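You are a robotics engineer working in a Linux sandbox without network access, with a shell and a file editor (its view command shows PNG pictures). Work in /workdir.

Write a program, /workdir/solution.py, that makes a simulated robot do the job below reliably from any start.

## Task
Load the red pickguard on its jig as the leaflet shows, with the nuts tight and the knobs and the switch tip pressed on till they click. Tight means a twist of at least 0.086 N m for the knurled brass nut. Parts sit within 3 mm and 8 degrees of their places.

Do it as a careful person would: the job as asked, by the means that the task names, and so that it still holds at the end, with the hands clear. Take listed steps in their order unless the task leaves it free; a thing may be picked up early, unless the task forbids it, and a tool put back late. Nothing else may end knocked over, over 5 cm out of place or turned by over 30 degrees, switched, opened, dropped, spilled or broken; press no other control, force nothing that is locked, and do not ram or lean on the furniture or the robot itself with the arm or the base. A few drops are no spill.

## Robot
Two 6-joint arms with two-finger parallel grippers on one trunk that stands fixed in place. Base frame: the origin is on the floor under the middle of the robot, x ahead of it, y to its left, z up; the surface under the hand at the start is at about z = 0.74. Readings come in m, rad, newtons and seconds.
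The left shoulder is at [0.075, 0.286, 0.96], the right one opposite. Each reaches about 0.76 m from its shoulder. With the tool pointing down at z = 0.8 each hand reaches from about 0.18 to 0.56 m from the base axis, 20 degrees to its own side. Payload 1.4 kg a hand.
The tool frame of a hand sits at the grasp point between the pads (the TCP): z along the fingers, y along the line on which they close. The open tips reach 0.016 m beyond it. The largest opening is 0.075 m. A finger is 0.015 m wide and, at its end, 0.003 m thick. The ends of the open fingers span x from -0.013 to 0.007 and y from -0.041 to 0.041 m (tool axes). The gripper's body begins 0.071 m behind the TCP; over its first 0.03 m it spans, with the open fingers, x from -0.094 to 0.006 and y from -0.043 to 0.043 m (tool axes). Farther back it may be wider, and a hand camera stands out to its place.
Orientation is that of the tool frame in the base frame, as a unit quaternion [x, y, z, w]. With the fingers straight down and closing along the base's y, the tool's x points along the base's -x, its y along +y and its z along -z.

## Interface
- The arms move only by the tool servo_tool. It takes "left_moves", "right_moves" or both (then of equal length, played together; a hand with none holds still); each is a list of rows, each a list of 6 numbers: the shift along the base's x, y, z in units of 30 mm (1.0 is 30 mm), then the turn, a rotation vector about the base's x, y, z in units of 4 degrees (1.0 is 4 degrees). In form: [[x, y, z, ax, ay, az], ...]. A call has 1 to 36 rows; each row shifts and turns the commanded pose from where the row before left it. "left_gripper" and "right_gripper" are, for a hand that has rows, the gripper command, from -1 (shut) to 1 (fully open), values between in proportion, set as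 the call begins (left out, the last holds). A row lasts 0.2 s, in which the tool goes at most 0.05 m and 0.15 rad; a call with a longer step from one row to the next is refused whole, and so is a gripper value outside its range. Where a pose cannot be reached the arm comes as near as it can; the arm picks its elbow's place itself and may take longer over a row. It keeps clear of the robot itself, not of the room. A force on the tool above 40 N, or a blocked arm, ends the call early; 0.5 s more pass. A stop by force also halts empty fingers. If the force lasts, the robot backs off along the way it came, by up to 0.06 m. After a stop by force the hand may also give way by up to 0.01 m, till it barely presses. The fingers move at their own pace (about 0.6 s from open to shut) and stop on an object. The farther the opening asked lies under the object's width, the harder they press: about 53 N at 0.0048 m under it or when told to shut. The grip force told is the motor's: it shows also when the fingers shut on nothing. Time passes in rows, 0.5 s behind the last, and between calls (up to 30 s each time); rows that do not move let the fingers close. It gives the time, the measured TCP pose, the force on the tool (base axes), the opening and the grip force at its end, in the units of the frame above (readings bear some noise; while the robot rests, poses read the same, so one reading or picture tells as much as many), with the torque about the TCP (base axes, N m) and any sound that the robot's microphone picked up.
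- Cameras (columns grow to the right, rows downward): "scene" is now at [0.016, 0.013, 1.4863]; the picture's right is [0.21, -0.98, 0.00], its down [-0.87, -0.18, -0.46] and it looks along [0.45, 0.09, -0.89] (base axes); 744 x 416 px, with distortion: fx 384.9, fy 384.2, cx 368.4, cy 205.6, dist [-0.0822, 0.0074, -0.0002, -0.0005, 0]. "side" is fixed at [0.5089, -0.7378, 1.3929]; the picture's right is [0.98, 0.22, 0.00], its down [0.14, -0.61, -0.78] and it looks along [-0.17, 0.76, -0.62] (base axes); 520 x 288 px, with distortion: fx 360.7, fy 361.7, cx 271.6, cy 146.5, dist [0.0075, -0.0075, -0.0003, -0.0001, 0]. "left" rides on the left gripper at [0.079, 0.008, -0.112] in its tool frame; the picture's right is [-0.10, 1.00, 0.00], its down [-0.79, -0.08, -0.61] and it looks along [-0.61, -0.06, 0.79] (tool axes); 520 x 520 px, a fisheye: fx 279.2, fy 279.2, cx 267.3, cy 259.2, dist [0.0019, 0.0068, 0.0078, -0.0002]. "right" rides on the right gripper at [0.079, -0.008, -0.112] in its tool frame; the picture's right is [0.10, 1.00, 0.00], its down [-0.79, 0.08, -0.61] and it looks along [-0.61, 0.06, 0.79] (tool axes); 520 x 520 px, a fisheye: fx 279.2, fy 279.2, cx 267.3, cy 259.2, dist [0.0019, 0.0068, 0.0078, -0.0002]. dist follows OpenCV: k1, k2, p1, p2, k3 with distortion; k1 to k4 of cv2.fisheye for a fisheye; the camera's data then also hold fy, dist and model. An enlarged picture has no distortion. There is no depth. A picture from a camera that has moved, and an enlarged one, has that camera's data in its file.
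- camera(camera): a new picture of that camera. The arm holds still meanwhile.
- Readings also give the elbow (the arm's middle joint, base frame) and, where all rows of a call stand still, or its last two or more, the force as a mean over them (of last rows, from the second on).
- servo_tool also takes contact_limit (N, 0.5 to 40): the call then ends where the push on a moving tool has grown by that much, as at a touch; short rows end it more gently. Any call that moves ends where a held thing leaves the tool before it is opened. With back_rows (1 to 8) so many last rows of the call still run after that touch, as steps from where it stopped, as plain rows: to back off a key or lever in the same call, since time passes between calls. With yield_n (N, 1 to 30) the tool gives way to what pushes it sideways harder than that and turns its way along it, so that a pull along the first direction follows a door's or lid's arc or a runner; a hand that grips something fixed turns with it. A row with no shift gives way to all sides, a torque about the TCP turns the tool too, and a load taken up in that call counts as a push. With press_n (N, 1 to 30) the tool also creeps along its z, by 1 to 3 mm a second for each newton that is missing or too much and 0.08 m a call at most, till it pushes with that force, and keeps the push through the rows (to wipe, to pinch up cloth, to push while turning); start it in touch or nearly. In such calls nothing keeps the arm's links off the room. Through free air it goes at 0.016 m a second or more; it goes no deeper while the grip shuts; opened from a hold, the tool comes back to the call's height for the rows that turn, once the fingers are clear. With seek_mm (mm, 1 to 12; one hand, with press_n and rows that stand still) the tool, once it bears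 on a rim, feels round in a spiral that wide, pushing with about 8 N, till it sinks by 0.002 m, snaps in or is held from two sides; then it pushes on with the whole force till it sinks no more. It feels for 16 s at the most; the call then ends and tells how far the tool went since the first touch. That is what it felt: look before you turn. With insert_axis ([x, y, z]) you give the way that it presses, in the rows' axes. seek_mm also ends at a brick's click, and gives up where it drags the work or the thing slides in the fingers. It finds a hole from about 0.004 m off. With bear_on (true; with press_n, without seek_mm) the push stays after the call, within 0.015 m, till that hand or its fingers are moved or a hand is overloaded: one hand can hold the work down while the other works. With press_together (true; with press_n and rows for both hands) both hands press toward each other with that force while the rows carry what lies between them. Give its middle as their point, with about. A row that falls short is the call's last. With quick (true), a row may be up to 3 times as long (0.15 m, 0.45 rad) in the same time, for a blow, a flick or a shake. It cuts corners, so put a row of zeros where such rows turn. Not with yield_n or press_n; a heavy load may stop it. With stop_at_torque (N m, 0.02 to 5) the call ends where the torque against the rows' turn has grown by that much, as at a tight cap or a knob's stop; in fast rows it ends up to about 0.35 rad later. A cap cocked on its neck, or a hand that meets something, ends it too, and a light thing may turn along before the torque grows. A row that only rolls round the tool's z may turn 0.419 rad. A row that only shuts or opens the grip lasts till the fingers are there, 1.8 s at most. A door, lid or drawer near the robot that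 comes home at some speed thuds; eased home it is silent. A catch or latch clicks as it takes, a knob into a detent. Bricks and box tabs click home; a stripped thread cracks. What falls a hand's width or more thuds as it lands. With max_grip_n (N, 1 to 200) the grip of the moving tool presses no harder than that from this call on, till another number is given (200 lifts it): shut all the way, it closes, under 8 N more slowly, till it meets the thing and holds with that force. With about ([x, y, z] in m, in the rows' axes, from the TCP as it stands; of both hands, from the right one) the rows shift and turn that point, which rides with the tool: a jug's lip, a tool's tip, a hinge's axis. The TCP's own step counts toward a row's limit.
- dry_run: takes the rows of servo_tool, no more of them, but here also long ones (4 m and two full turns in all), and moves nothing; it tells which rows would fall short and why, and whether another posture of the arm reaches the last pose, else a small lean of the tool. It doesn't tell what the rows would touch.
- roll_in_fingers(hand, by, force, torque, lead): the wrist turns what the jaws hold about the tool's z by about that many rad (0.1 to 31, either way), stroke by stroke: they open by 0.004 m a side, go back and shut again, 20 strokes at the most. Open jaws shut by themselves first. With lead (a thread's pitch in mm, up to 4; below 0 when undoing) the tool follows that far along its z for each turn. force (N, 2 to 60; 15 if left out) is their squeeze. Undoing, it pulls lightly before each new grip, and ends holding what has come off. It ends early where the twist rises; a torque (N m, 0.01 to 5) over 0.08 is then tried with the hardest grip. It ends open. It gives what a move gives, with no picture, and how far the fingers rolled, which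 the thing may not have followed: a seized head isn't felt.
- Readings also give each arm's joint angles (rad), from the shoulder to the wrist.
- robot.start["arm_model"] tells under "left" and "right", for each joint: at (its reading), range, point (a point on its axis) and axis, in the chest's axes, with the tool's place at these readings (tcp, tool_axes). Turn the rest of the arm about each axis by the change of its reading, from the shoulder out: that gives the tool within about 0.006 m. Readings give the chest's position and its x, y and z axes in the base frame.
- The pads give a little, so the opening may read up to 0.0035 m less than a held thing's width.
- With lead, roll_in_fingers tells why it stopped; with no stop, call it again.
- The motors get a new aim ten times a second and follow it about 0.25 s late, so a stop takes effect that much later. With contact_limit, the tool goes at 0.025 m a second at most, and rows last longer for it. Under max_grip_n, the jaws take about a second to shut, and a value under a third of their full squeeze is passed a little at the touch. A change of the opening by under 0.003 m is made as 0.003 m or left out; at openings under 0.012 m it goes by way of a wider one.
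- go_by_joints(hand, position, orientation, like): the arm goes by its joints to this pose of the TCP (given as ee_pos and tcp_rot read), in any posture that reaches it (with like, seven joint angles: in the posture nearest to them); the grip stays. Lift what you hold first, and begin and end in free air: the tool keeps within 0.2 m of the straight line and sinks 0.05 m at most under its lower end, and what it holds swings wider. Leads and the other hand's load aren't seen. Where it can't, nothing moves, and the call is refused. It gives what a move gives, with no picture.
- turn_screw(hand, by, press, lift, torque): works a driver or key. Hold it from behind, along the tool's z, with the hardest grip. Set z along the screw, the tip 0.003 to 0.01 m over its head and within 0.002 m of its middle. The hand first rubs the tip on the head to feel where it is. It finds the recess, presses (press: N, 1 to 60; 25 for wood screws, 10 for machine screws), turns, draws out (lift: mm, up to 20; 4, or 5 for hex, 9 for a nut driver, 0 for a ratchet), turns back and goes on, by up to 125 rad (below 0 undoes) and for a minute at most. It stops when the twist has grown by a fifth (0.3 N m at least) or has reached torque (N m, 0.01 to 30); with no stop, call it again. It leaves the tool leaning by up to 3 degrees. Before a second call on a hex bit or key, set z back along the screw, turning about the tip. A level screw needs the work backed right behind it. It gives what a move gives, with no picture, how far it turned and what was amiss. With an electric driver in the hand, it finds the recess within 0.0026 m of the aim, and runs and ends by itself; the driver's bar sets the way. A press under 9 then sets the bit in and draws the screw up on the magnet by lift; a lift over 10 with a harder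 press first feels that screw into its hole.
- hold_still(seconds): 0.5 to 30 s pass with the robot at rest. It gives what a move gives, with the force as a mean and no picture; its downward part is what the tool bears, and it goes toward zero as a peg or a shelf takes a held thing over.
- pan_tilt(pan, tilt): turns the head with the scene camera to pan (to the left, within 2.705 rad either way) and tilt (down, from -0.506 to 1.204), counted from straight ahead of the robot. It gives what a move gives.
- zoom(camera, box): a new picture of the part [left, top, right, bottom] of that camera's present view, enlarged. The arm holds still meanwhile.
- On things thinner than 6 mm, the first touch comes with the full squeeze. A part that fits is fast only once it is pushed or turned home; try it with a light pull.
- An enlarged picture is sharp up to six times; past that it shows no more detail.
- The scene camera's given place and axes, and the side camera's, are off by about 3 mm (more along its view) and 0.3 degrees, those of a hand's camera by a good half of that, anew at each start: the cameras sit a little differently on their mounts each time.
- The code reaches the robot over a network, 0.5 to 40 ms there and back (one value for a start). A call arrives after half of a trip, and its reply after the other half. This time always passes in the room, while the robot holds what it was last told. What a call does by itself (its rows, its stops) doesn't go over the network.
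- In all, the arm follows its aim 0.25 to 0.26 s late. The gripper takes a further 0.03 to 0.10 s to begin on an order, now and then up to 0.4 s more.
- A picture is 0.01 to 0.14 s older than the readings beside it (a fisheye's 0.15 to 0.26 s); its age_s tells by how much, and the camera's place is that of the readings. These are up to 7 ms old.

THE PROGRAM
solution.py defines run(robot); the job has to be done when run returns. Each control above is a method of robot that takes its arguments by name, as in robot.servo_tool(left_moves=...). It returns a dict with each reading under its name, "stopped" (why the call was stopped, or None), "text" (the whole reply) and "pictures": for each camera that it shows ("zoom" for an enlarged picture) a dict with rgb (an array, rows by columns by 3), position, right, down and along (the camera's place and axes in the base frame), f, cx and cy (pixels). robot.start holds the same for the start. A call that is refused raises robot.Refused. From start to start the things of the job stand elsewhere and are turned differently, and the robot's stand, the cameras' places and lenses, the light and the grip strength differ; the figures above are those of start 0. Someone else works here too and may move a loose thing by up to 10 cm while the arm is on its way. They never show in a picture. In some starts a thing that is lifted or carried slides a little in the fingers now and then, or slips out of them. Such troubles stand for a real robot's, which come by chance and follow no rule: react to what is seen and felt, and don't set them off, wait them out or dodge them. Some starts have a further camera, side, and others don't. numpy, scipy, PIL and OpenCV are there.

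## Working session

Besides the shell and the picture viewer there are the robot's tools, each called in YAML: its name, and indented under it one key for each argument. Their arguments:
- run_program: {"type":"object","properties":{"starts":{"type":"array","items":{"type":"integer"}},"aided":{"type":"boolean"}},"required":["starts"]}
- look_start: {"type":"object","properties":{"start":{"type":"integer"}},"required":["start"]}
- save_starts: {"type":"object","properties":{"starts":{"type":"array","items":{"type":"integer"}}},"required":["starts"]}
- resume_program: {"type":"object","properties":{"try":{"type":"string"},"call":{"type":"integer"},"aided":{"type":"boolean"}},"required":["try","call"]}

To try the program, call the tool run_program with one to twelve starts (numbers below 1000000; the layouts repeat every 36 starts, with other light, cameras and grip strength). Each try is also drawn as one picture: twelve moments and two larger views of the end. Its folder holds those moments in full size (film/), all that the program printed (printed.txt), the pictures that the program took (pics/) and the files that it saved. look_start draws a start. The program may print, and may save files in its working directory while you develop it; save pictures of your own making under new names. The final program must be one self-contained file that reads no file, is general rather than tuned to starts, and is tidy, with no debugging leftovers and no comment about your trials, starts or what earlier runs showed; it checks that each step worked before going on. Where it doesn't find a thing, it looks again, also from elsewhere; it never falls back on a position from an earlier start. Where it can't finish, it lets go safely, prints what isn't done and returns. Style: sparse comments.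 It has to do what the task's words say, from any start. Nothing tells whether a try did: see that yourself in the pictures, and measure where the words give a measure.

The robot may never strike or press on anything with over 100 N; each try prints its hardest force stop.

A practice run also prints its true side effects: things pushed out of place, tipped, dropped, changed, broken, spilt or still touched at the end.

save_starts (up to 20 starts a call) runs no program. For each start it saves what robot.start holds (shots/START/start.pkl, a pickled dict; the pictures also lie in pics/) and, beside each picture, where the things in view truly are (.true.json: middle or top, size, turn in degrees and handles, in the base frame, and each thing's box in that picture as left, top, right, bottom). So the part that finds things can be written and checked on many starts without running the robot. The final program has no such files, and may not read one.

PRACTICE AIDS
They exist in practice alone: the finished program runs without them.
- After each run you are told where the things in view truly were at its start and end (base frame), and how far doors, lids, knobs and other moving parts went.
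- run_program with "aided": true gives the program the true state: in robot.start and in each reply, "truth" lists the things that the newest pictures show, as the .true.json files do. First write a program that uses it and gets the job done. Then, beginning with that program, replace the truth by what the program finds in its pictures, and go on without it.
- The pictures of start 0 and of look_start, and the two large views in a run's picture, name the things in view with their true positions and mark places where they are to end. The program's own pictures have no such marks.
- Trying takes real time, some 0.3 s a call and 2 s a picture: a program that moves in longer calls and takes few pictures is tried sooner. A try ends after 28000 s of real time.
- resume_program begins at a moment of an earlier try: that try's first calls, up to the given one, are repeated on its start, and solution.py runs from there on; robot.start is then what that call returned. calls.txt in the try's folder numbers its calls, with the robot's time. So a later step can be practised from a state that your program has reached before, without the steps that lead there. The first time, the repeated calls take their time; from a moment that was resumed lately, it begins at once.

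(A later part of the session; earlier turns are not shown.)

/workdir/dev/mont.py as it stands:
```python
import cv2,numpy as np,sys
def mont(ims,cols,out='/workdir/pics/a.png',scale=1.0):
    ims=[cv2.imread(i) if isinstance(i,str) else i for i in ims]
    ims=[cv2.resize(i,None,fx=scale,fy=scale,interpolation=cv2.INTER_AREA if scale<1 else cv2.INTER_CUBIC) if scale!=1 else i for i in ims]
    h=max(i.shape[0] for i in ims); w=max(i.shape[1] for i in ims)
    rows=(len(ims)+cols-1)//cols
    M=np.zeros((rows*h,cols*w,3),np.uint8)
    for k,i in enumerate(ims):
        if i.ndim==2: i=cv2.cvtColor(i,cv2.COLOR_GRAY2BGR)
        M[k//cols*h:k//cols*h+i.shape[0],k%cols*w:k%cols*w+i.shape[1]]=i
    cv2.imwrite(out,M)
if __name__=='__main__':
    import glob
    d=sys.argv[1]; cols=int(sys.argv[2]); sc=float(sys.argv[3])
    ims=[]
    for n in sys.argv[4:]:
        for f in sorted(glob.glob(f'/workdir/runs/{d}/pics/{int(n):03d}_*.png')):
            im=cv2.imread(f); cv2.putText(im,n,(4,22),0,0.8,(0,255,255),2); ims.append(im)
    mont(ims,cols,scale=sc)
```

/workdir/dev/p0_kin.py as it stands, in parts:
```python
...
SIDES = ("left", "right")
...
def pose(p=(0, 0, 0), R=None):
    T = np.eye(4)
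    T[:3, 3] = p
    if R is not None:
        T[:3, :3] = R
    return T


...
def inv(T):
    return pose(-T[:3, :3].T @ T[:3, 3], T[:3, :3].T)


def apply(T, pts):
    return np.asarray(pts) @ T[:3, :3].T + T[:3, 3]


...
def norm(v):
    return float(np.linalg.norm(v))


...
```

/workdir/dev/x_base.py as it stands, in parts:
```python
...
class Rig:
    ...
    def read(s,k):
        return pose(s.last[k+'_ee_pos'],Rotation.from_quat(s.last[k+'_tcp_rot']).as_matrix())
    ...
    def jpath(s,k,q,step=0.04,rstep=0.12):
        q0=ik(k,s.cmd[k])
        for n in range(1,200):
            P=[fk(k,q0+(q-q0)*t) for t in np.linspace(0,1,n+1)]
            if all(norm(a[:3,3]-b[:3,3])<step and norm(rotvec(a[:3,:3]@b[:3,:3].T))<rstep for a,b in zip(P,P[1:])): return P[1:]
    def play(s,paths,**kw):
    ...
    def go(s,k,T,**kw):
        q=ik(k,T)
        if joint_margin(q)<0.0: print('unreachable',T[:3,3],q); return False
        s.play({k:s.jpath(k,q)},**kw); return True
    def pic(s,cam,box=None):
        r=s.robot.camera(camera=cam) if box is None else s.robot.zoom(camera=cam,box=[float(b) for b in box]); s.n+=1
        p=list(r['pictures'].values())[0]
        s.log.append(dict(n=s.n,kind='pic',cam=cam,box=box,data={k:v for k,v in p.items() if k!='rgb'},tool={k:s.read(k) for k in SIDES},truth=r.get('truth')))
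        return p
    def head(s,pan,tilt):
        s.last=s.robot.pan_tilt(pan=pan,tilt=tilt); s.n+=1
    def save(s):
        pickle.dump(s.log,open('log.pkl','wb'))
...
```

View /workdir/pics/b.png

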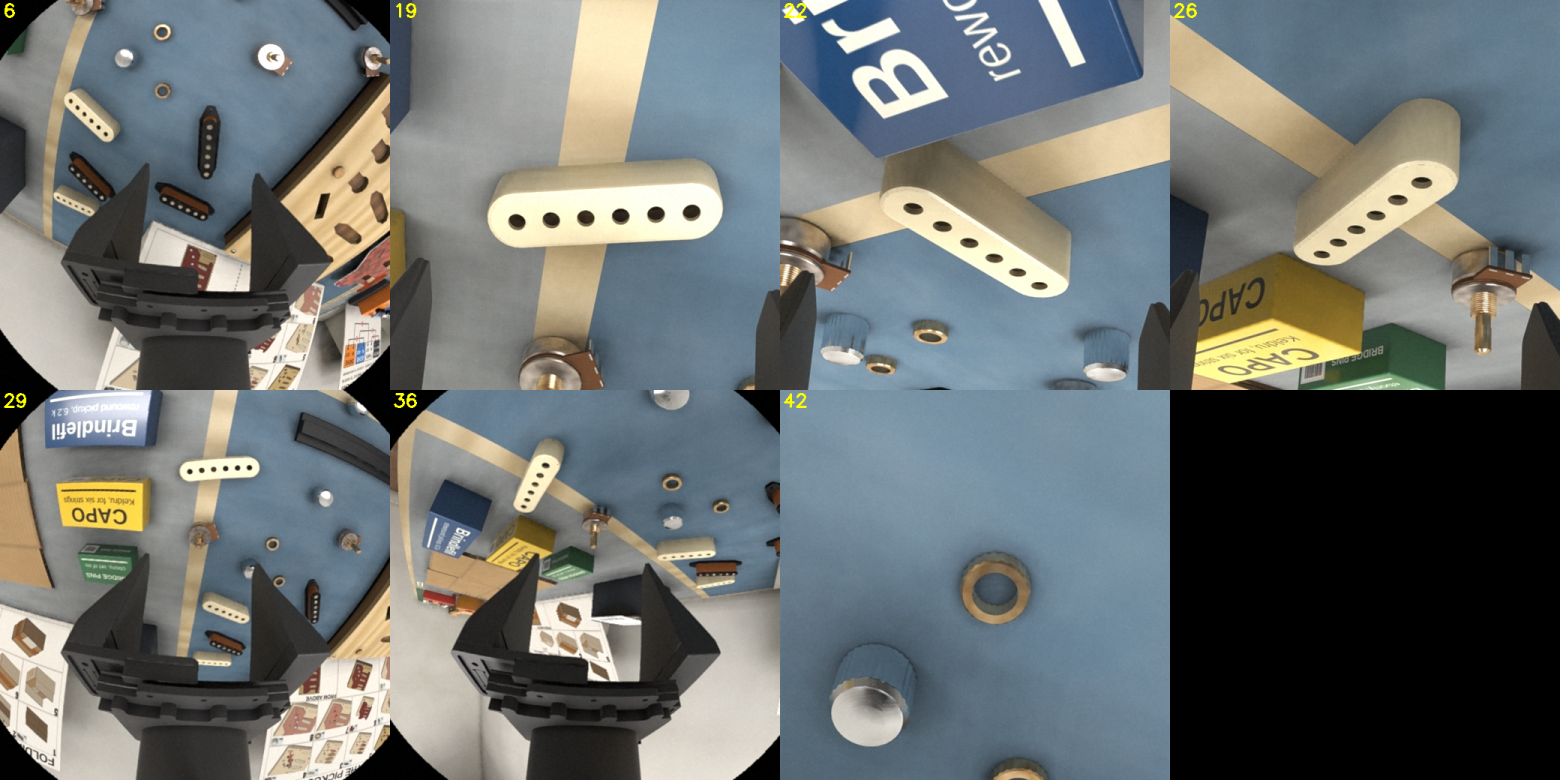

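View /workdir/pics/a.png

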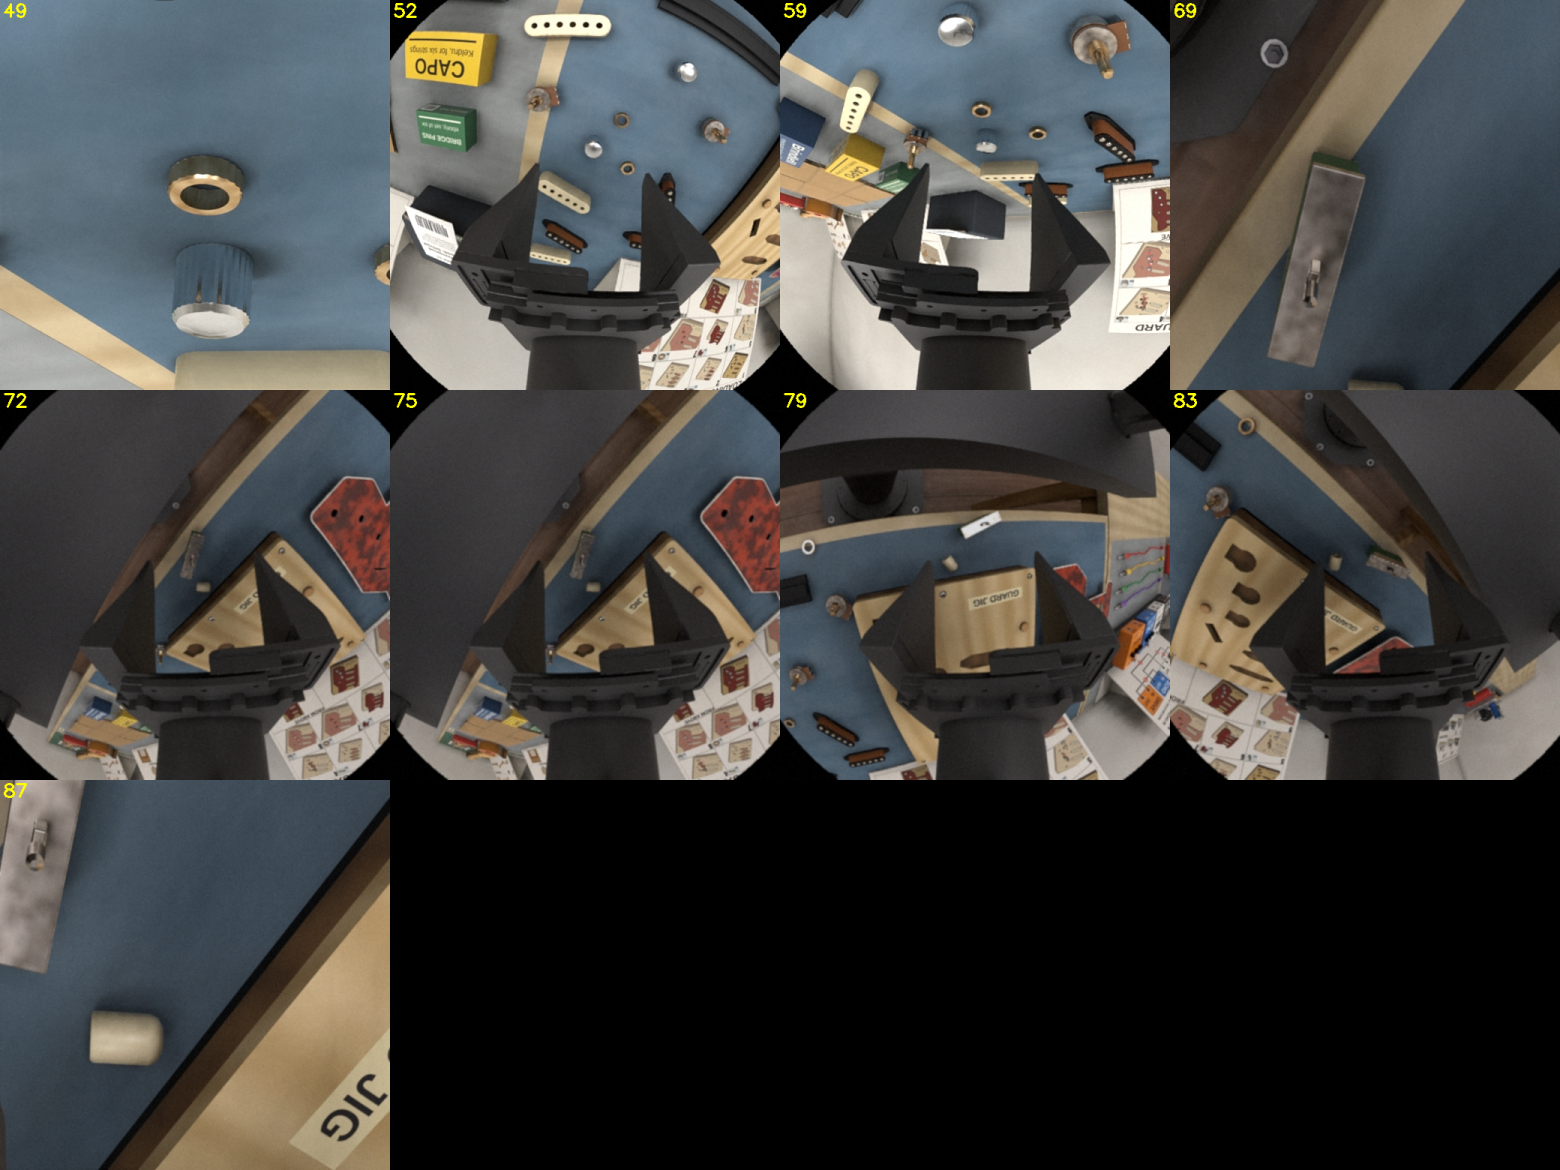

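```bash
cd /workdir; cat > dev/logs.py <<'EOF'
import pickle,glob,cv2,numpy as np
def load(d):
    log=pickle.load(open(f'/workdir/runs/{d}/log.pkl','rb'))
    files=[f for f in sorted(glob.glob(f'/workdir/runs/{d}/pics/*.png'),key=lambda f:int(f.split('/')[-1].split('_')[0])) if not f.split('/')[-1].startswith('000_')]
    pics=[e for e in log if e['kind']=='pic']
    assert len(files)==len(pics),(len(files),len(pics))
    for e,f in zip(pics,files): e['file']=f
    return log,{e['n']:e for e in pics}
def img(e): return cv2.imread(e['file'])
def show(d,ns,cols,scale=1.0,out='/workdir/pics/a.png'):
    from mont import mont
    log,P=load(d); ims=[]
    for n in ns:
        im=img(P[n]); cv2.putText(im,str(n),(4,22),0,0.8,(0,255,255),2); ims.append(im)
    mont(ims,cols,out,scale)
EOF
cd dev; python3 -c "
from logs import *
show('006_start6',[6,9,12,26,29,32,59,65,75,79,83,87],4,0.75)
show('006_start6',[81,85,89,91],2,1,'/workdir/pics/b.png')
"; head -20 ../runs/006_start6/calls.txt | tr '\n' ';'
```

```text
1 4.0 s servo_tool;2 5.1 s pan_tilt;3 5.1 s camera;4 9.9 s servo_tool;5 9.9 s camera;6 9.9 s zoom;7 12.4 s servo_tool;8 12.5 s camera;9 12.5 s zoom;10 16.5 s servo_tool;11 16.5 s camera;12 16.5 s zoom;13 17.4 s servo_tool;14 19.6 s servo_tool;15 19.6 s camera;16 19.6 s zoom;17 22.1 s servo_tool;18 22.2 s camera;19 22.2 s zoom;20 26.4 s servo_tool;
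```

View /workdir/pics/a.png

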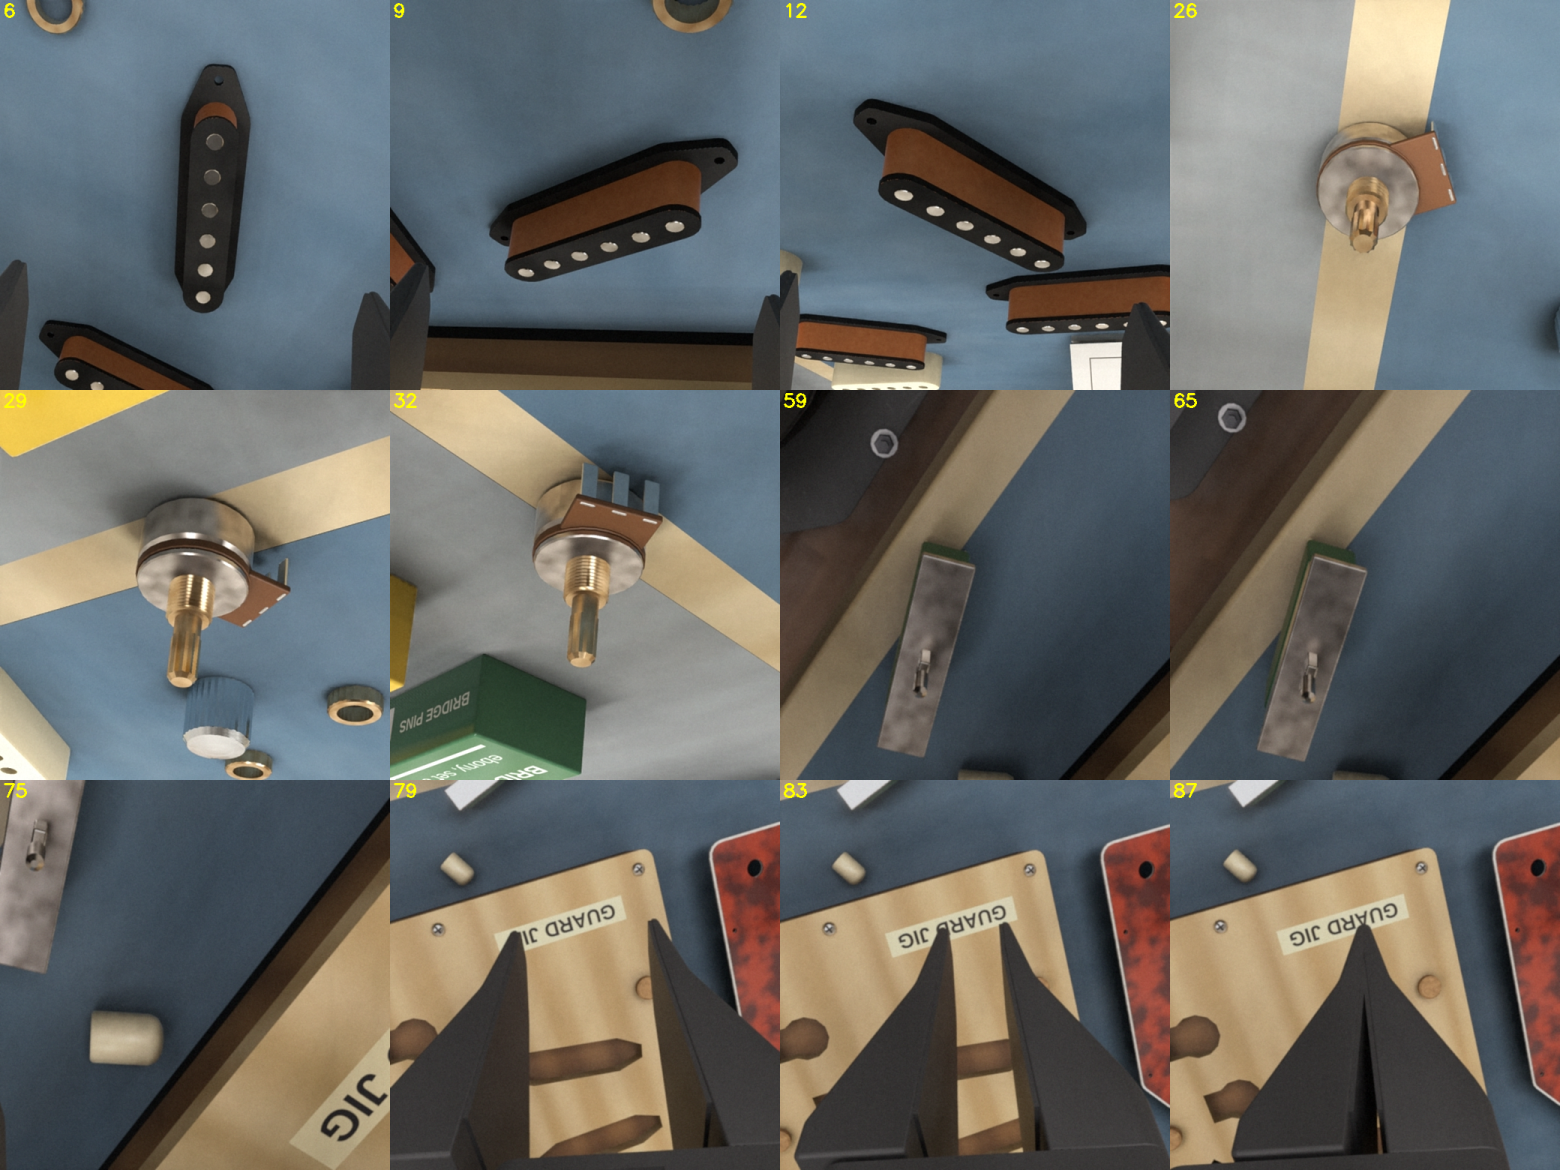

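View /workdir/pics/b.png

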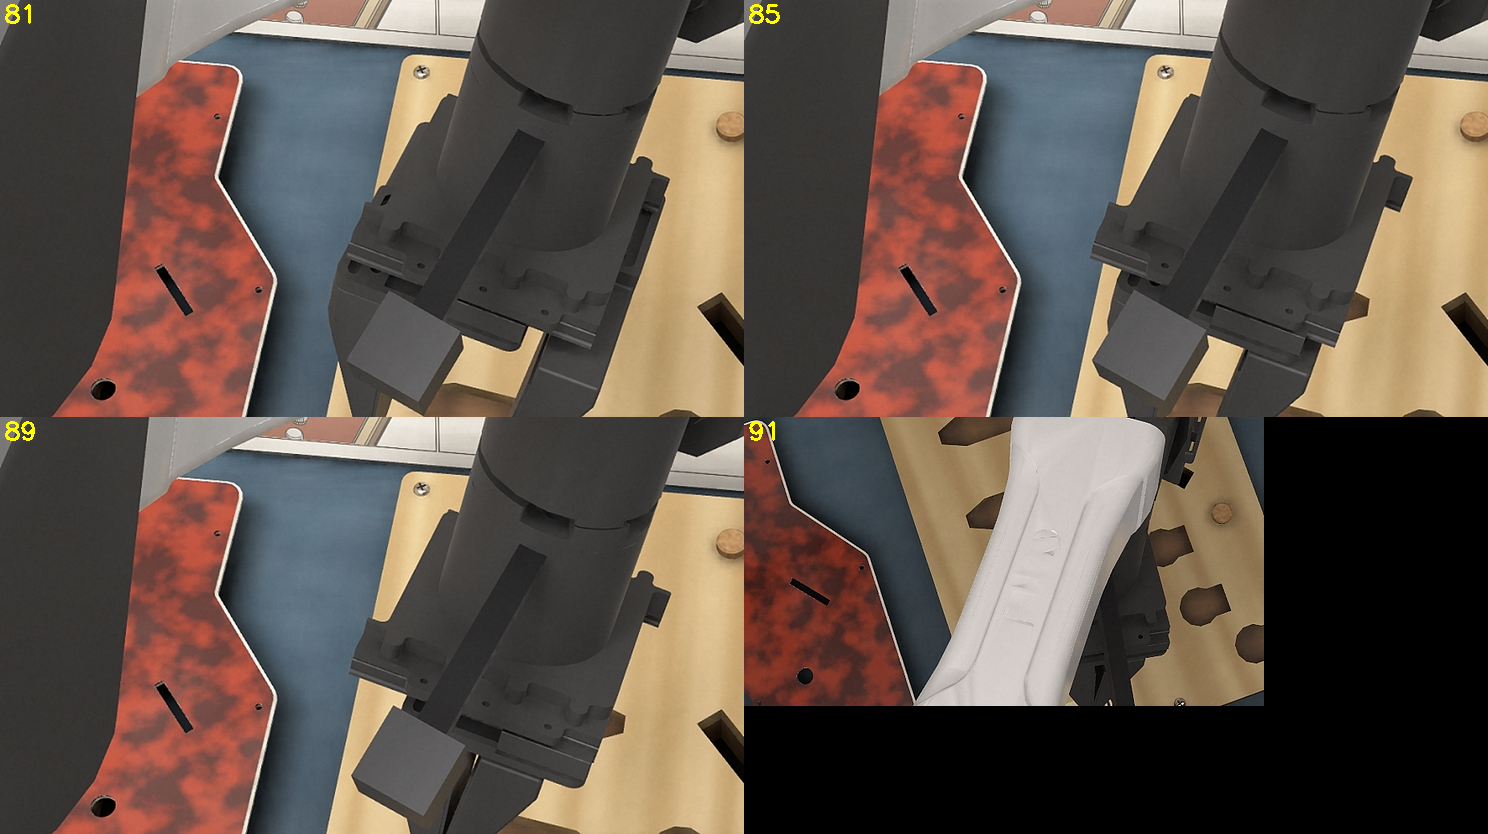

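```bash
cd /workdir/dev; cat > p1_cam.py <<'EOF'


class View:
    """A picture with its lens and the camera's pose (x right, y down, z along the view)."""

    def __init__(self, data):
        self.rgb = np.ascontiguousarray(data["rgb"])
        self.h, self.w = self.rgb.shape[:2]
        axes = np.array([data["right"], data["down"], data["along"]], float).T
        self.T = pose(data["position"], Rotation.from_matrix(axes).as_matrix())
        self.f = np.array([data["f"], data.get("fy", data["f"])], float)
        self.c = np.array([data["cx"], data["cy"]], float)
        self.model = data.get("model")
        self.dist = np.array(data.get("dist", np.zeros(5)), float)

    def pixels(self, pts):
        """Pixels of points given in the camera's own axes."""
        k = self.dist
        if self.model == "fisheye":
            r = np.maximum(np.hypot(pts[..., 0], pts[..., 1]), 1e-9)
            t = np.arctan2(r, pts[..., 2])
            t2 = t * t
            xy = pts[..., :2] * (t * (1 + t2 * (k[0] + t2 * (k[1] + t2 * (k[2] + t2 * k[3])))) / r)[..., None]
        else:
            xy = pts[..., :2] / np.maximum(pts[..., 2:], 1e-3)
            if self.model:
                r2 = np.minimum((xy * xy).sum(-1, keepdims=True), 3.0)
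                xy = xy * (1 + r2 * (k[0] + r2 * k[1]))
        return xy * self.f + self.c

    def project(self, pts):
        return self.pixels(apply(inv(self.T), pts))

    def inside(self, uv, border=0):
        return ((uv[..., 0] >= border) & (uv[..., 0] <= self.w - 1 - border)
                & (uv[..., 1] >= border) & (uv[..., 1] <= self.h - 1 - border))

    def on_plane(self, uv, z):
        """Where the rays of these pixels of an enlarged picture meet a level plane."""
        xy = (np.asarray(uv, float) - self.c) / self.f
        rays = np.concatenate([xy, np.ones_like(xy[..., :1])], -1) @ self.T[:3, :3].T
        return self.T[:3, 3] + rays * ((z - self.T[2, 3]) / rays[..., 2:])

    def sample(self, uv, image=None):
        uv = np.asarray(uv, np.float32)
        grid = uv if uv.ndim == 3 else uv[None]
        out = cv2.remap(self.rgb if image is None else image, grid[..., 0], grid[..., 1],
                        cv2.INTER_LINEAR, borderMode=cv2.BORDER_REPLICATE)
        return out if uv.ndim == 3 else out[0]
EOF
cat > x3.py <<'EOF'
PARK={'left':np.array([1.9,0.2,1.55,1.39,0,0]),'right':np.array([-1.9,0.2,1.55,1.39,0,0])}
def run(robot):
    g=Rig(robot)
    g.play({k:g.jpath(k,PARK[k]) for k in SIDES})
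    g.head(0.12,1.05)
    v=View(g.pic('scene'))
    u=v.project(np.array([[0.12,0.62,0.75],[0.12,-0.45,0.75],[0.84,0.55,0.75],[0.84,-0.45,0.75]]))
    lo,hi=u.min(0),u.max(0); w=186*v.f[0]/385*1.03; h=w*416/744
    print(lo,hi,v.f)
    nx,ny=int(np.ceil((hi[0]-lo[0]-20)/(w-20))),int(np.ceil((hi[1]-lo[1]-20)/(h-20)))
    for y in np.linspace(lo[1],hi[1]-h,ny):
        for x in np.linspace(lo[0],hi[0]-w,nx): g.pic('scene',[max(x,0),y,min(x+w,744),min(y+h,416)])
    if abs(robot.start['left_ee_pos'][0]-0.3229)<2e-4:
        k='left'; c=np.array([0.3,0.0,1.1]); d=c-v.T[:3,3]; d/=norm(d)
        z=np.array([0,-1.,0]); z-=d*(z@d); z/=norm(z)
        for y in (-d,np.cross(d,z),-np.cross(d,z)):
            T=pose(c,np.array([np.cross(y,z),y,z]).T)
            if g.go(k,T):
                for gr in (1,-1):
                    g.play({k:[T]*4},left_gripper=gr)
                    u=v.project(c); g.pic('scene',[u[0]-200,u[1]-70,u[0]+48,u[1]+70]); g.pic('scene',[u[0]-90,u[1]-35,u[0]+34,u[1]+35])
    g.save()
EOF
cat p0_kin.py p1_cam.py x_base.py x3.py > ../solution.py
```

```text
(no output)
```

run_program:
  starts: [0,1,2,5,6,9,15,17]

```text
start 0: the program ran to its end; ended at 6 s after 19 calls; force stops 0; side effects: none; picture: runs/007_start0/film.png
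truly, at the start (base frame, m): red pickguard middle [0.336, 0.334, 0.763], turned -89.0 degrees; bare single coil middle [0.489, -0.122, 0.749], turned -69.0 degrees; cream coil cover middle [0.674, -0.242, 0.749], turned 7.0 degrees; new potentiometer middle [0.387, -0.071, 0.758], turned 92.0 degrees; bare single coil middle [0.433, -0.094, 0.749], turned -97.0 degrees; cream coil cover middle [0.468, -0.241, 0.749], turned -102.0 degrees; new potentiometer middle [0.18, -0.272, 0.758], turned -175.0 degrees; bare single coil middle [0.295, -0.294, 0.749], turned 91.0 degrees; cream coil cover middle [0.355, -0.145, 0.749], turned -92.0 degrees; new potentiometer middle [0.402, -0.261, 0.758], turned -156.0 degrees; green blade switch middle [0.195, 0.403, 0.763], turned -89.0 degrees; knurled brass nut middle [0.251, -0.253, 0.742], turned -164.0 degrees; chrome dome knob middle [0.316, -0.182, 0.749], turned -19.0 degrees; knurled brass nut middle [0.194, -0.032, 0.742], turned 162.0 degrees; chrome dome knob middle [0.25, -0.186, 0.749], turned -86.0 degrees; knurled brass nut middle [0.17, -0.149, 0.742], turned 170.0 degrees
truly, at the end (base frame, m): red pickguard middle [0.336, 0.334, 0.763], turned -89.0 degrees; bare single coil middle [0.489, -0.122, 0.749], turned -69.0 degrees; cream coil cover middle [0.674, -0.242, 0.749], turned 7.0 degrees; new potentiometer middle [0.387, -0.071, 0.758], turned 92.0 degrees; bare single coil middle [0.433, -0.094, 0.749], turned -97.0 degrees; cream coil cover middle [0.468, -0.241, 0.749], turned -102.0 degrees; new potentiometer middle [0.18, -0.272, 0.758], turned -175.0 degrees; bare single coil middle [0.295, -0.294, 0.749], turned 91.0 degrees; cream coil cover middle [0.355, -0.145, 0.749], turned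 -92.0 degrees; new potentiometer middle [0.402, -0.261, 0.758], turned -156.0 degrees; green blade switch middle [0.195, 0.403, 0.763], turned -89.0 degrees; knurled brass nut middle [0.251, -0.253, 0.742], turned -164.0 degrees; chrome dome knob middle [0.316, -0.182, 0.749], turned -19.0 degrees; knurled brass nut middle [0.194, -0.032, 0.742], turned 162.0 degrees; chrome dome knob middle [0.25, -0.186, 0.749], turned -86.0 degrees; knurled brass nut middle [0.17, -0.149, 0.742], turned 170.0 degrees
[71.386 67.727] [623.483 384.368] [384.9 384.2]

start 1: the program ran to its end; ended at 6 s after 19 calls; force stops 0; side effects: none; picture: runs/007_start1/film.png
truly, at the start (base frame, m): red pickguard middle [0.422, 0.382, 0.763], turned -90.0 degrees; bare single coil middle [0.55, -0.064, 0.749], turned -103.0 degrees; cream coil cover middle [0.369, -0.038, 0.749], turned -79.0 degrees; new potentiometer middle [0.487, -0.099, 0.758], turned 79.0 degrees; bare single coil middle [0.633, -0.134, 0.749], turned -113.0 degrees; cream coil cover middle [0.531, -0.196, 0.749], turned -96.0 degrees; new potentiometer middle [0.226, 0.188, 0.758], turned 21.0 degrees; bare single coil middle [0.414, -0.043, 0.749], turned -86.0 degrees; cream coil cover middle [0.335, -0.174, 0.749], turned 104.0 degrees; new potentiometer middle [0.244, 0.058, 0.758], turned -98.0 degrees; green blade switch middle [0.236, 0.428, 0.763], turned 55.0 degrees; knurled brass nut middle [0.281, -0.168, 0.756], turned 115.0 degrees; chrome dome knob middle [0.28, -0.229, 0.749], turned -93.0 degrees; knurled brass nut middle [0.449, -0.142, 0.742], turned -27.0 degrees; chrome dome knob middle [0.235, -0.225, 0.749], turned 170.0 degrees; knurled brass nut middle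 [0.237, -0.003, 0.742], turned -95.0 degrees
truly, at the end (base frame, m): red pickguard middle [0.422, 0.382, 0.763], turned -90.0 degrees; bare single coil middle [0.55, -0.064, 0.749], turned -103.0 degrees; cream coil cover middle [0.369, -0.038, 0.749], turned -79.0 degrees; new potentiometer middle [0.487, -0.099, 0.758], turned 79.0 degrees; bare single coil middle [0.633, -0.134, 0.749], turned -113.0 degrees; cream coil cover middle [0.531, -0.196, 0.749], turned -96.0 degrees; new potentiometer middle [0.226, 0.188, 0.758], turned 21.0 degrees; bare single coil middle [0.414, -0.043, 0.749], turned -86.0 degrees; cream coil cover middle [0.335, -0.174, 0.749], turned 104.0 degrees; new potentiometer middle [0.244, 0.058, 0.758], turned -98.0 degrees; green blade switch middle [0.236, 0.428, 0.763], turned 55.0 degrees; knurled brass nut middle [0.281, -0.168, 0.756], turned 115.0 degrees; chrome dome knob middle [0.28, -0.229, 0.749], turned -93.0 degrees; knurled brass nut middle [0.449, -0.142, 0.742], turned -27.0 degrees; chrome dome knob middle [0.235, -0.225, 0.749], turned 170.0 degrees; knurled brass nut middle [0.237, -0.003, 0.742], turned -95.0 degrees
[71.18 68.57] [623.703 385.357] [385.  384.3]

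start 2: the program ran to its end; ended at 6 s after 19 calls; force stops 0; side effects: none; picture: runs/007_start2/film.png
truly, at the start (base frame, m): red pickguard middle [0.461, 0.425, 0.763], turned -85.0 degrees; bare single coil middle [0.565, 0.009, 0.749], turned -112.0 degrees; cream coil cover middle [0.74, -0.095, 0.749], turned 71.0 degrees; new potentiometer middle [0.275, 0.084, 0.758], turned -39.0 degrees; bare single coil middle [0.545, -0.102, 0.749], turned 164.0 degrees; cream coil cover middle [0.395, -0.191, 0.749], turned 0.0 degrees; new potentiometer middle [0.66, -0.087, 0.758], turned -77.0 degrees; bare single coil middle [0.482, -0.004, 0.749], turned -87.0 degrees; cream coil cover middle [0.534, -0.186, 0.749], turned 167.0 degrees; new potentiometer middle [0.362, -0.04, 0.758], turned 126.0 degrees; green blade switch middle [0.315, 0.485, 0.763], turned -85.0 degrees; knurled brass nut middle [0.425, 0.028, 0.742], turned -96.0 degrees; chrome dome knob middle [0.451, -0.078, 0.749], turned -75.0 degrees; knurled brass nut middle [0.288, 0.19, 0.742], turned 142.0 degrees; chrome dome knob middle [0.352, -0.098, 0.749], turned 168.0 degrees; knurled brass nut middle [0.381, 0.005, 0.742], turned -125.0 degrees
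truly, at the end (base frame, m): red pickguard middle [0.461, 0.425, 0.763], turned -85.0 degrees; bare single coil middle [0.565, 0.009, 0.749], turned -112.0 degrees; cream coil cover middle [0.74, -0.095, 0.749], turned 71.0 degrees; new potentiometer middle [0.275, 0.084, 0.758], turned -39.0 degrees; bare single coil middle [0.545, -0.102, 0.749], turned 164.0 degrees; cream coil cover middle [0.395, -0.191, 0.749], turned 0.0 degrees; new potentiometer middle [0.66, -0.087, 0.758], turned -77.0 degrees; bare single coil middle [0.482, -0.004, 0.749], turned -87.0 degrees; cream coil cover middle [0.534, -0.186, 0.749], turned 167.0 degrees; new potentiometer middle [0.362, -0.04, 0.758], turned 126.0 degrees; green blade switch middle [0.315, 0.485, 0.763], turned -85.0 degrees; chrome dome knob middle [0.451, -0.078, 0.749], turned -75.0 degrees; knurled brass nut middle [0.288, 0.19, 0.742], turned 142.0 degrees; chrome dome knob middle [0.352, -0.098, 0.749], turned 168.0 degrees; knurled brass nut middle [0.381, 0.005, 0.742], turned -125.0 degrees; chrome dome knob middle [0.425, -0.144, 0.749], turned 152.0 degrees
[120.256  91.305] [581.776 356.243] [321.6 321. ]

start 5: the program ran to its end; ended at 6 s after 19 calls; force stops 0; side effects: none; picture: runs/007_start5/film.png
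truly, at the start (base frame, m): red pickguard middle [0.382, 0.466, 0.763], turned -92.0 degrees; bare single coil middle [0.463, -0.194, 0.749], turned 176.0 degrees; cream coil cover middle [0.472, -0.109, 0.749], turned -98.0 degrees; new potentiometer middle [0.491, -0.037, 0.758], turned 51.0 degrees; bare single coil middle [0.577, -0.126, 0.749], turned 144.0 degrees; cream coil cover middle [0.315, -0.019, 0.749], turned -173.0 degrees; new potentiometer middle [0.193, -0.162, 0.758], turned 85.0 degrees; bare single coil middle [0.367, 0.048, 0.749], turned -2.0 degrees; cream coil cover middle [0.359, -0.176, 0.749], turned -118.0 degrees; new potentiometer middle [0.404, -0.009, 0.758], turned 61.0 degrees; green blade switch middle [0.174, 0.515, 0.763], turned 43.0 degrees; knurled brass nut middle [0.428, -0.134, 0.742], turned 12.0 degrees; chrome dome knob middle [0.248, -0.18, 0.749], turned 65.0 degrees; knurled brass nut middle [0.284, 0.037, 0.742], turned 142.0 degrees; chrome dome knob middle [0.571, -0.045, 0.749], turned -32.0 degrees; knurled brass nut middle [0.261, -0.082, 0.742], turned 155.0 degrees
truly, at the end (base frame, m): red pickguard middle [0.382, 0.466, 0.763], turned -92.0 degrees; bare single coil middle [0.463, -0.194, 0.749], turned 176.0 degrees; cream coil cover middle [0.472, -0.109, 0.749], turned -98.0 degrees; new potentiometer middle [0.491, -0.037, 0.758], turned 51.0 degrees; bare single coil middle [0.577, -0.126, 0.749], turned 144.0 degrees; cream coil cover middle [0.315, -0.019, 0.749], turned -173.0 degrees; new potentiometer middle [0.193, -0.162, 0.758], turned 85.0 degrees; bare single coil middle [0.367, 0.048, 0.749], turned -2.0 degrees; cream coil cover middle [0.359, -0.176, 0.749], turned -118.0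 degrees; new potentiometer middle [0.404, -0.009, 0.758], turned 61.0 degrees; green blade switch middle [0.174, 0.515, 0.763], turned 43.0 degrees; knurled brass nut middle [0.428, -0.134, 0.742], turned 12.0 degrees; chrome dome knob middle [0.248, -0.18, 0.749], turned 65.0 degrees; knurled brass nut middle [0.284, 0.037, 0.742], turned 142.0 degrees; chrome dome knob middle [0.571, -0.045, 0.749], turned -32.0 degrees; knurled brass nut middle [0.261, -0.082, 0.742], turned 155.0 degrees
[117.167  88.585] [585.126 358.323] [326.4 325.8]

start 6: the program ran to its end; ended at 17 s after 26 calls; force stops 0; side effects: none; picture: runs/007_start6/film.png
truly, at the start (base frame, m): red pickguard middle [0.422, 0.332, 0.763], turned -90.0 degrees; bare single coil middle [0.538, -0.105, 0.749], turned -90.0 degrees; cream coil cover middle [0.623, -0.239, 0.749], turned -86.0 degrees; new potentiometer middle [0.353, -0.122, 0.758], turned 93.0 degrees; bare single coil middle [0.571, -0.225, 0.749], turned -115.0 degrees; cream coil cover middle [0.487, -0.245, 0.749], turned -109.0 degrees; new potentiometer middle [0.384, -0.293, 0.758], turned 117.0 degrees; bare single coil middle [0.46, -0.121, 0.749], turned 29.0 degrees; cream coil cover middle [0.314, -0.289, 0.749], turned 105.0 degrees; new potentiometer middle [0.281, -0.044, 0.758], turned 49.0 degrees; green blade switch middle [0.216, 0.121, 0.763], turned -69.0 degrees; knurled brass nut middle [0.384, -0.215, 0.742], turned -79.0 degrees; chrome dome knob middle [0.418, -0.232, 0.749], turned -14.0 degrees; knurled brass nut middle [0.214, -0.066, 0.742], turned 53.0 degrees; chrome dome knob middle [0.315, -0.181, 0.749], turned -102.0 degrees; knurled brass nut middle [0.433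, -0.188, 0.742], turned 137.0 degrees
truly, at the end (base frame, m): red pickguard middle [0.422, 0.332, 0.763], turned -90.0 degrees; bare single coil middle [0.538, -0.105, 0.749], turned -90.0 degrees; cream coil cover middle [0.623, -0.239, 0.749], turned -86.0 degrees; new potentiometer middle [0.353, -0.122, 0.758], turned 93.0 degrees; bare single coil middle [0.571, -0.225, 0.749], turned -115.0 degrees; cream coil cover middle [0.487, -0.245, 0.749], turned -109.0 degrees; new potentiometer middle [0.384, -0.293, 0.758], turned 117.0 degrees; bare single coil middle [0.46, -0.121, 0.749], turned 29.0 degrees; cream coil cover middle [0.314, -0.289, 0.749], turned 105.0 degrees; new potentiometer middle [0.281, -0.044, 0.758], turned 49.0 degrees; green blade switch middle [0.216, 0.121, 0.763], turned -69.0 degrees; knurled brass nut middle [0.384, -0.215, 0.742], turned -79.0 degrees; chrome dome knob middle [0.418, -0.232, 0.749], turned -14.0 degrees; knurled brass nut middle [0.214, -0.066, 0.742], turned 53.0 degrees; chrome dome knob middle [0.315, -0.181, 0.749], turned -102.0 degrees; knurled brass nut middle [0.433, -0.188, 0.742], turned 137.0 degrees
[114.428  87.466] [587.196 359.479] [329.7 329.1]
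unreachable [0.3 0.  1.1] [-0.576 -0.199  2.64  -0.896 -1.005 -2.173]
unreachable [0.3 0.  1.1] [-0.466  0.051  2.467 -0.979 -1.114  2.546]

start 9: the program ran to its end; ended at 6 s after 19 calls; force stops 0; side effects: none; picture: runs/007_start9/film.png
truly, at the start (base frame, m): red pickguard middle [0.519, 0.225, 0.763], turned -81.0 degrees; bare single coil middle [0.598, -0.203, 0.749], turned -98.0 degrees; cream coil cover middle [0.726, -0.347, 0.749], turned -92.0 degrees; new potentiometer middle [0.332, -0.112, 0.758], turned 82.0 degrees; bare single coil middle [0.537, -0.193, 0.749], turned -87.0 degrees; cream coil cover middle [0.53, -0.282, 0.749], turned 34.0 degrees; new potentiometer middle [0.322, 0.002, 0.758], turned 154.0 degrees; bare single coil middle [0.453, -0.298, 0.749], turned -101.0 degrees; cream coil cover middle [0.603, -0.394, 0.749], turned 1.0 degrees; new potentiometer middle [0.372, -0.351, 0.758], turned 1.0 degrees; green blade switch middle [0.324, 0.256, 0.763], turned -120.0 degrees; knurled brass nut middle [0.326, -0.364, 0.742], turned -88.0 degrees; chrome dome knob middle [0.402, -0.284, 0.749], turned 42.0 degrees; knurled brass nut middle [0.339, 0.068, 0.742], turned -36.0 degrees; chrome dome knob middle [0.436, -0.163, 0.749], turned 74.0 degrees; knurled brass nut middle [0.598, -0.285, 0.742], turned 9.0 degrees
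truly, at the end (base frame, m): red pickguard middle [0.519, 0.225, 0.763], turned -81.0 degrees; bare single coil middle [0.598, -0.203, 0.749], turned -98.0 degrees; cream coil cover middle [0.726, -0.347, 0.749], turned -92.0 degrees; new potentiometer middle [0.332, -0.112, 0.758], turned 82.0 degrees; bare single coil middle [0.537, -0.193, 0.749], turned -87.0 degrees; cream coil cover middle [0.53, -0.282, 0.749], turned 34.0 degrees; new potentiometer middle [0.322, 0.002, 0.758], turned 154.0 degrees; bare single coil middle [0.453, -0.298, 0.749], turned -101.0 degrees; cream coil cover middle [0.603, -0.394, 0.749], turned 1.0 degrees; new potentiometer middle [0.372, -0.351, 0.758], turned 1.0 degrees; green blade switch middle [0.324, 0.256, 0.763], turned -120.0 degrees; knurled brass nut middle [0.326, -0.364, 0.742], turned -88.0 degrees; chrome dome knob middle [0.402, -0.284, 0.749], turned 42.0 degrees; knurled brass nut middle [0.339, 0.068, 0.742], turned -36.0 degrees; chrome dome knob middle [0.436, -0.163, 0.749], turned 74.0 degrees; knurled brass nut middle [0.598, -0.285, 0.742], turned 9.0 degrees
[67.034 65.868] [627.585 387.725] [390.8 390.1]

start 15: the program ran to its end; ended at 7 s after 19 calls; force stops 0; side effects: none; picture: runs/007_start15/film.png
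truly, at the start (base frame, m): red pickguard middle [0.525, 0.278, 0.763], turned -92.0 degrees; bare single coil middle [0.658, -0.178, 0.749], turned -87.0 degrees; cream coil cover middle [0.719, -0.333, 0.749], turned 75.0 degrees; new potentiometer middle [0.324, 0.095, 0.758], turned 129.0 degrees; bare single coil middle [0.557, -0.151, 0.749], turned -88.0 degrees; cream coil cover middle [0.618, -0.312, 0.749], turned 44.0 degrees; new potentiometer middle [0.506, -0.191, 0.758], turned 31.0 degrees; bare single coil middle [0.425, -0.14, 0.749], turned -112.0 degrees; cream coil cover middle [0.607, -0.219, 0.749], turned -73.0 degrees; new potentiometer middle [0.325, -0.039, 0.758], turned 24.0 degrees; green blade switch middle [0.345, 0.292, 0.763], turned -73.0 degrees; knurled brass nut middle [0.543, -0.285, 0.742], turned -150.0 degrees; chrome dome knob middle [0.428, -0.239, 0.749], turned -170.0 degrees; knurled brass nut middle [0.444, -0.285, 0.742], turned 19.0 degrees; chrome dome knob middle [0.347, -0.338, 0.749], turned 77.0 degrees; knurled brass nut middle [0.319, -0.236, 0.742], turned -50.0 degrees
truly, at the end (base frame, m): red pickguard middle [0.525, 0.278, 0.763], turned -92.0 degrees; bare single coil middle [0.658, -0.178, 0.749], turned -87.0 degrees; cream coil cover middle [0.719, -0.333, 0.749], turned 75.0 degrees; new potentiometer middle [0.324, 0.095, 0.758], turned 129.0 degrees; bare single coil middle [0.557, -0.151, 0.749], turned -88.0 degrees; cream coil cover middle [0.618, -0.312, 0.749], turned 44.0 degrees; new potentiometer middle [0.506, -0.191, 0.758], turned 31.0 degrees; bare single coil middle [0.425, -0.14, 0.749], turned -112.0 degrees; cream coil cover middle [0.607, -0.219, 0.749], turned -73.0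 degrees; new potentiometer middle [0.325, -0.039, 0.758], turned 24.0 degrees; green blade switch middle [0.345, 0.292, 0.763], turned -73.0 degrees; knurled brass nut middle [0.543, -0.285, 0.742], turned -150.0 degrees; chrome dome knob middle [0.428, -0.239, 0.749], turned -170.0 degrees; knurled brass nut middle [0.444, -0.285, 0.742], turned 19.0 degrees; chrome dome knob middle [0.347, -0.338, 0.749], turned 77.0 degrees; knurled brass nut middle [0.319, -0.236, 0.742], turned -50.0 degrees
[102.853  83.372] [596.539 366.334] [344.  343.3]

start 17: the program ran to its end; ended at 6 s after 19 calls; force stops 0; side effects: none; picture: runs/007_start17/film.png
truly, at the start (base frame, m): red pickguard middle [0.522, 0.432, 0.763], turned -90.0 degrees; bare single coil middle [0.651, -0.033, 0.749], turned -96.0 degrees; cream coil cover middle [0.644, -0.161, 0.749], turned -113.0 degrees; new potentiometer middle [0.531, -0.139, 0.758], turned -131.0 degrees; bare single coil middle [0.576, -0.045, 0.749], turned -5.0 degrees; cream coil cover middle [0.577, -0.169, 0.749], turned -88.0 degrees; new potentiometer middle [0.459, 0.019, 0.758], turned -45.0 degrees; bare single coil middle [0.777, -0.084, 0.749], turned 121.0 degrees; cream coil cover middle [0.472, -0.177, 0.749], turned 73.0 degrees; new potentiometer middle [0.579, 0.017, 0.758], turned 59.0 degrees; green blade switch middle [0.343, 0.502, 0.763], turned 96.0 degrees; knurled brass nut middle [0.322, -0.141, 0.742], turned 20.0 degrees; chrome dome knob middle [0.313, -0.052, 0.749], turned 47.0 degrees; chrome dome knob middle [0.433, -0.113, 0.749], turned -94.0 degrees; knurled brass nut middle [0.407, 0.028, 0.742], turned -18.0 degrees; chrome dome knob middle [0.431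, -0.072, 0.749], turned -27.0 degrees
truly, at the end (base frame, m): red pickguard middle [0.522, 0.432, 0.763], turned -90.0 degrees; bare single coil middle [0.651, -0.033, 0.749], turned -96.0 degrees; cream coil cover middle [0.644, -0.161, 0.749], turned -113.0 degrees; new potentiometer middle [0.531, -0.139, 0.758], turned -131.0 degrees; bare single coil middle [0.576, -0.045, 0.749], turned -5.0 degrees; cream coil cover middle [0.577, -0.169, 0.749], turned -88.0 degrees; new potentiometer middle [0.459, 0.019, 0.758], turned -45.0 degrees; bare single coil middle [0.777, -0.084, 0.749], turned 121.0 degrees; cream coil cover middle [0.472, -0.177, 0.749], turned 73.0 degrees; new potentiometer middle [0.579, 0.017, 0.758], turned 59.0 degrees; green blade switch middle [0.343, 0.502, 0.763], turned 96.0 degrees; knurled brass nut middle [0.322, -0.141, 0.742], turned 20.0 degrees; chrome dome knob middle [0.313, -0.052, 0.749], turned 47.0 degrees; chrome dome knob middle [0.433, -0.113, 0.749], turned -94.0 degrees; knurled brass nut middle [0.407, 0.028, 0.742], turned -18.0 degrees; chrome dome knob middle [0.431, -0.072, 0.749], turned -27.0 degrees
[117.434  89.374] [584.184 357.3  ] [325.4 324.8]
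```

```bash
cd /workdir/dev; cat >> logs.py <<'EOF'
from p0_kin import *
exec(open('/workdir/dev/p1_cam.py').read())
def view(e):
    return View(dict(e['data'],rgb=img(e)[:,:,::-1]))
def ortho(views,T,xr,yr,res):
    X,Y=np.meshgrid(np.arange(xr[1],xr[0],-res),np.arange(yr[1],yr[0],-res),indexing='ij')
    P=apply(T,np.stack([X,Y,0*X],-1)); out=np.zeros(X.shape+(3,),np.uint8); best=np.zeros(X.shape)
    for v in views:
        uv=v.project(P); m=np.minimum(np.minimum(uv[...,0],v.w-1-uv[...,0]),np.minimum(uv[...,1],v.h-1-uv[...,1]))
        s=v.sample(uv); k=m>best; out[k]=s[k]; best[k]=m[k]
    return out
EOF
python3 -c "
from logs import *
from mont import mont
ims=[]
for s in (0,2,5,9,15,17):
    log,P=load(f'007_start{s}'); vs=[view(e) for e in P.values() if e['box']]
    ims.append(ortho(vs,pose((0,0,0.74)),(0.1,0.85),(-0.48,0.65),0.0014)[:,:,::-1])
mont(ims,2)
log,P=load('007_start6'); print(list(P))
"
```

```text
[3, 4, 5, 6, 7, 8, 9, 10, 11, 12, 13, 14, 15, 16, 17, 18, 19, 22, 23, 25, 26]
```

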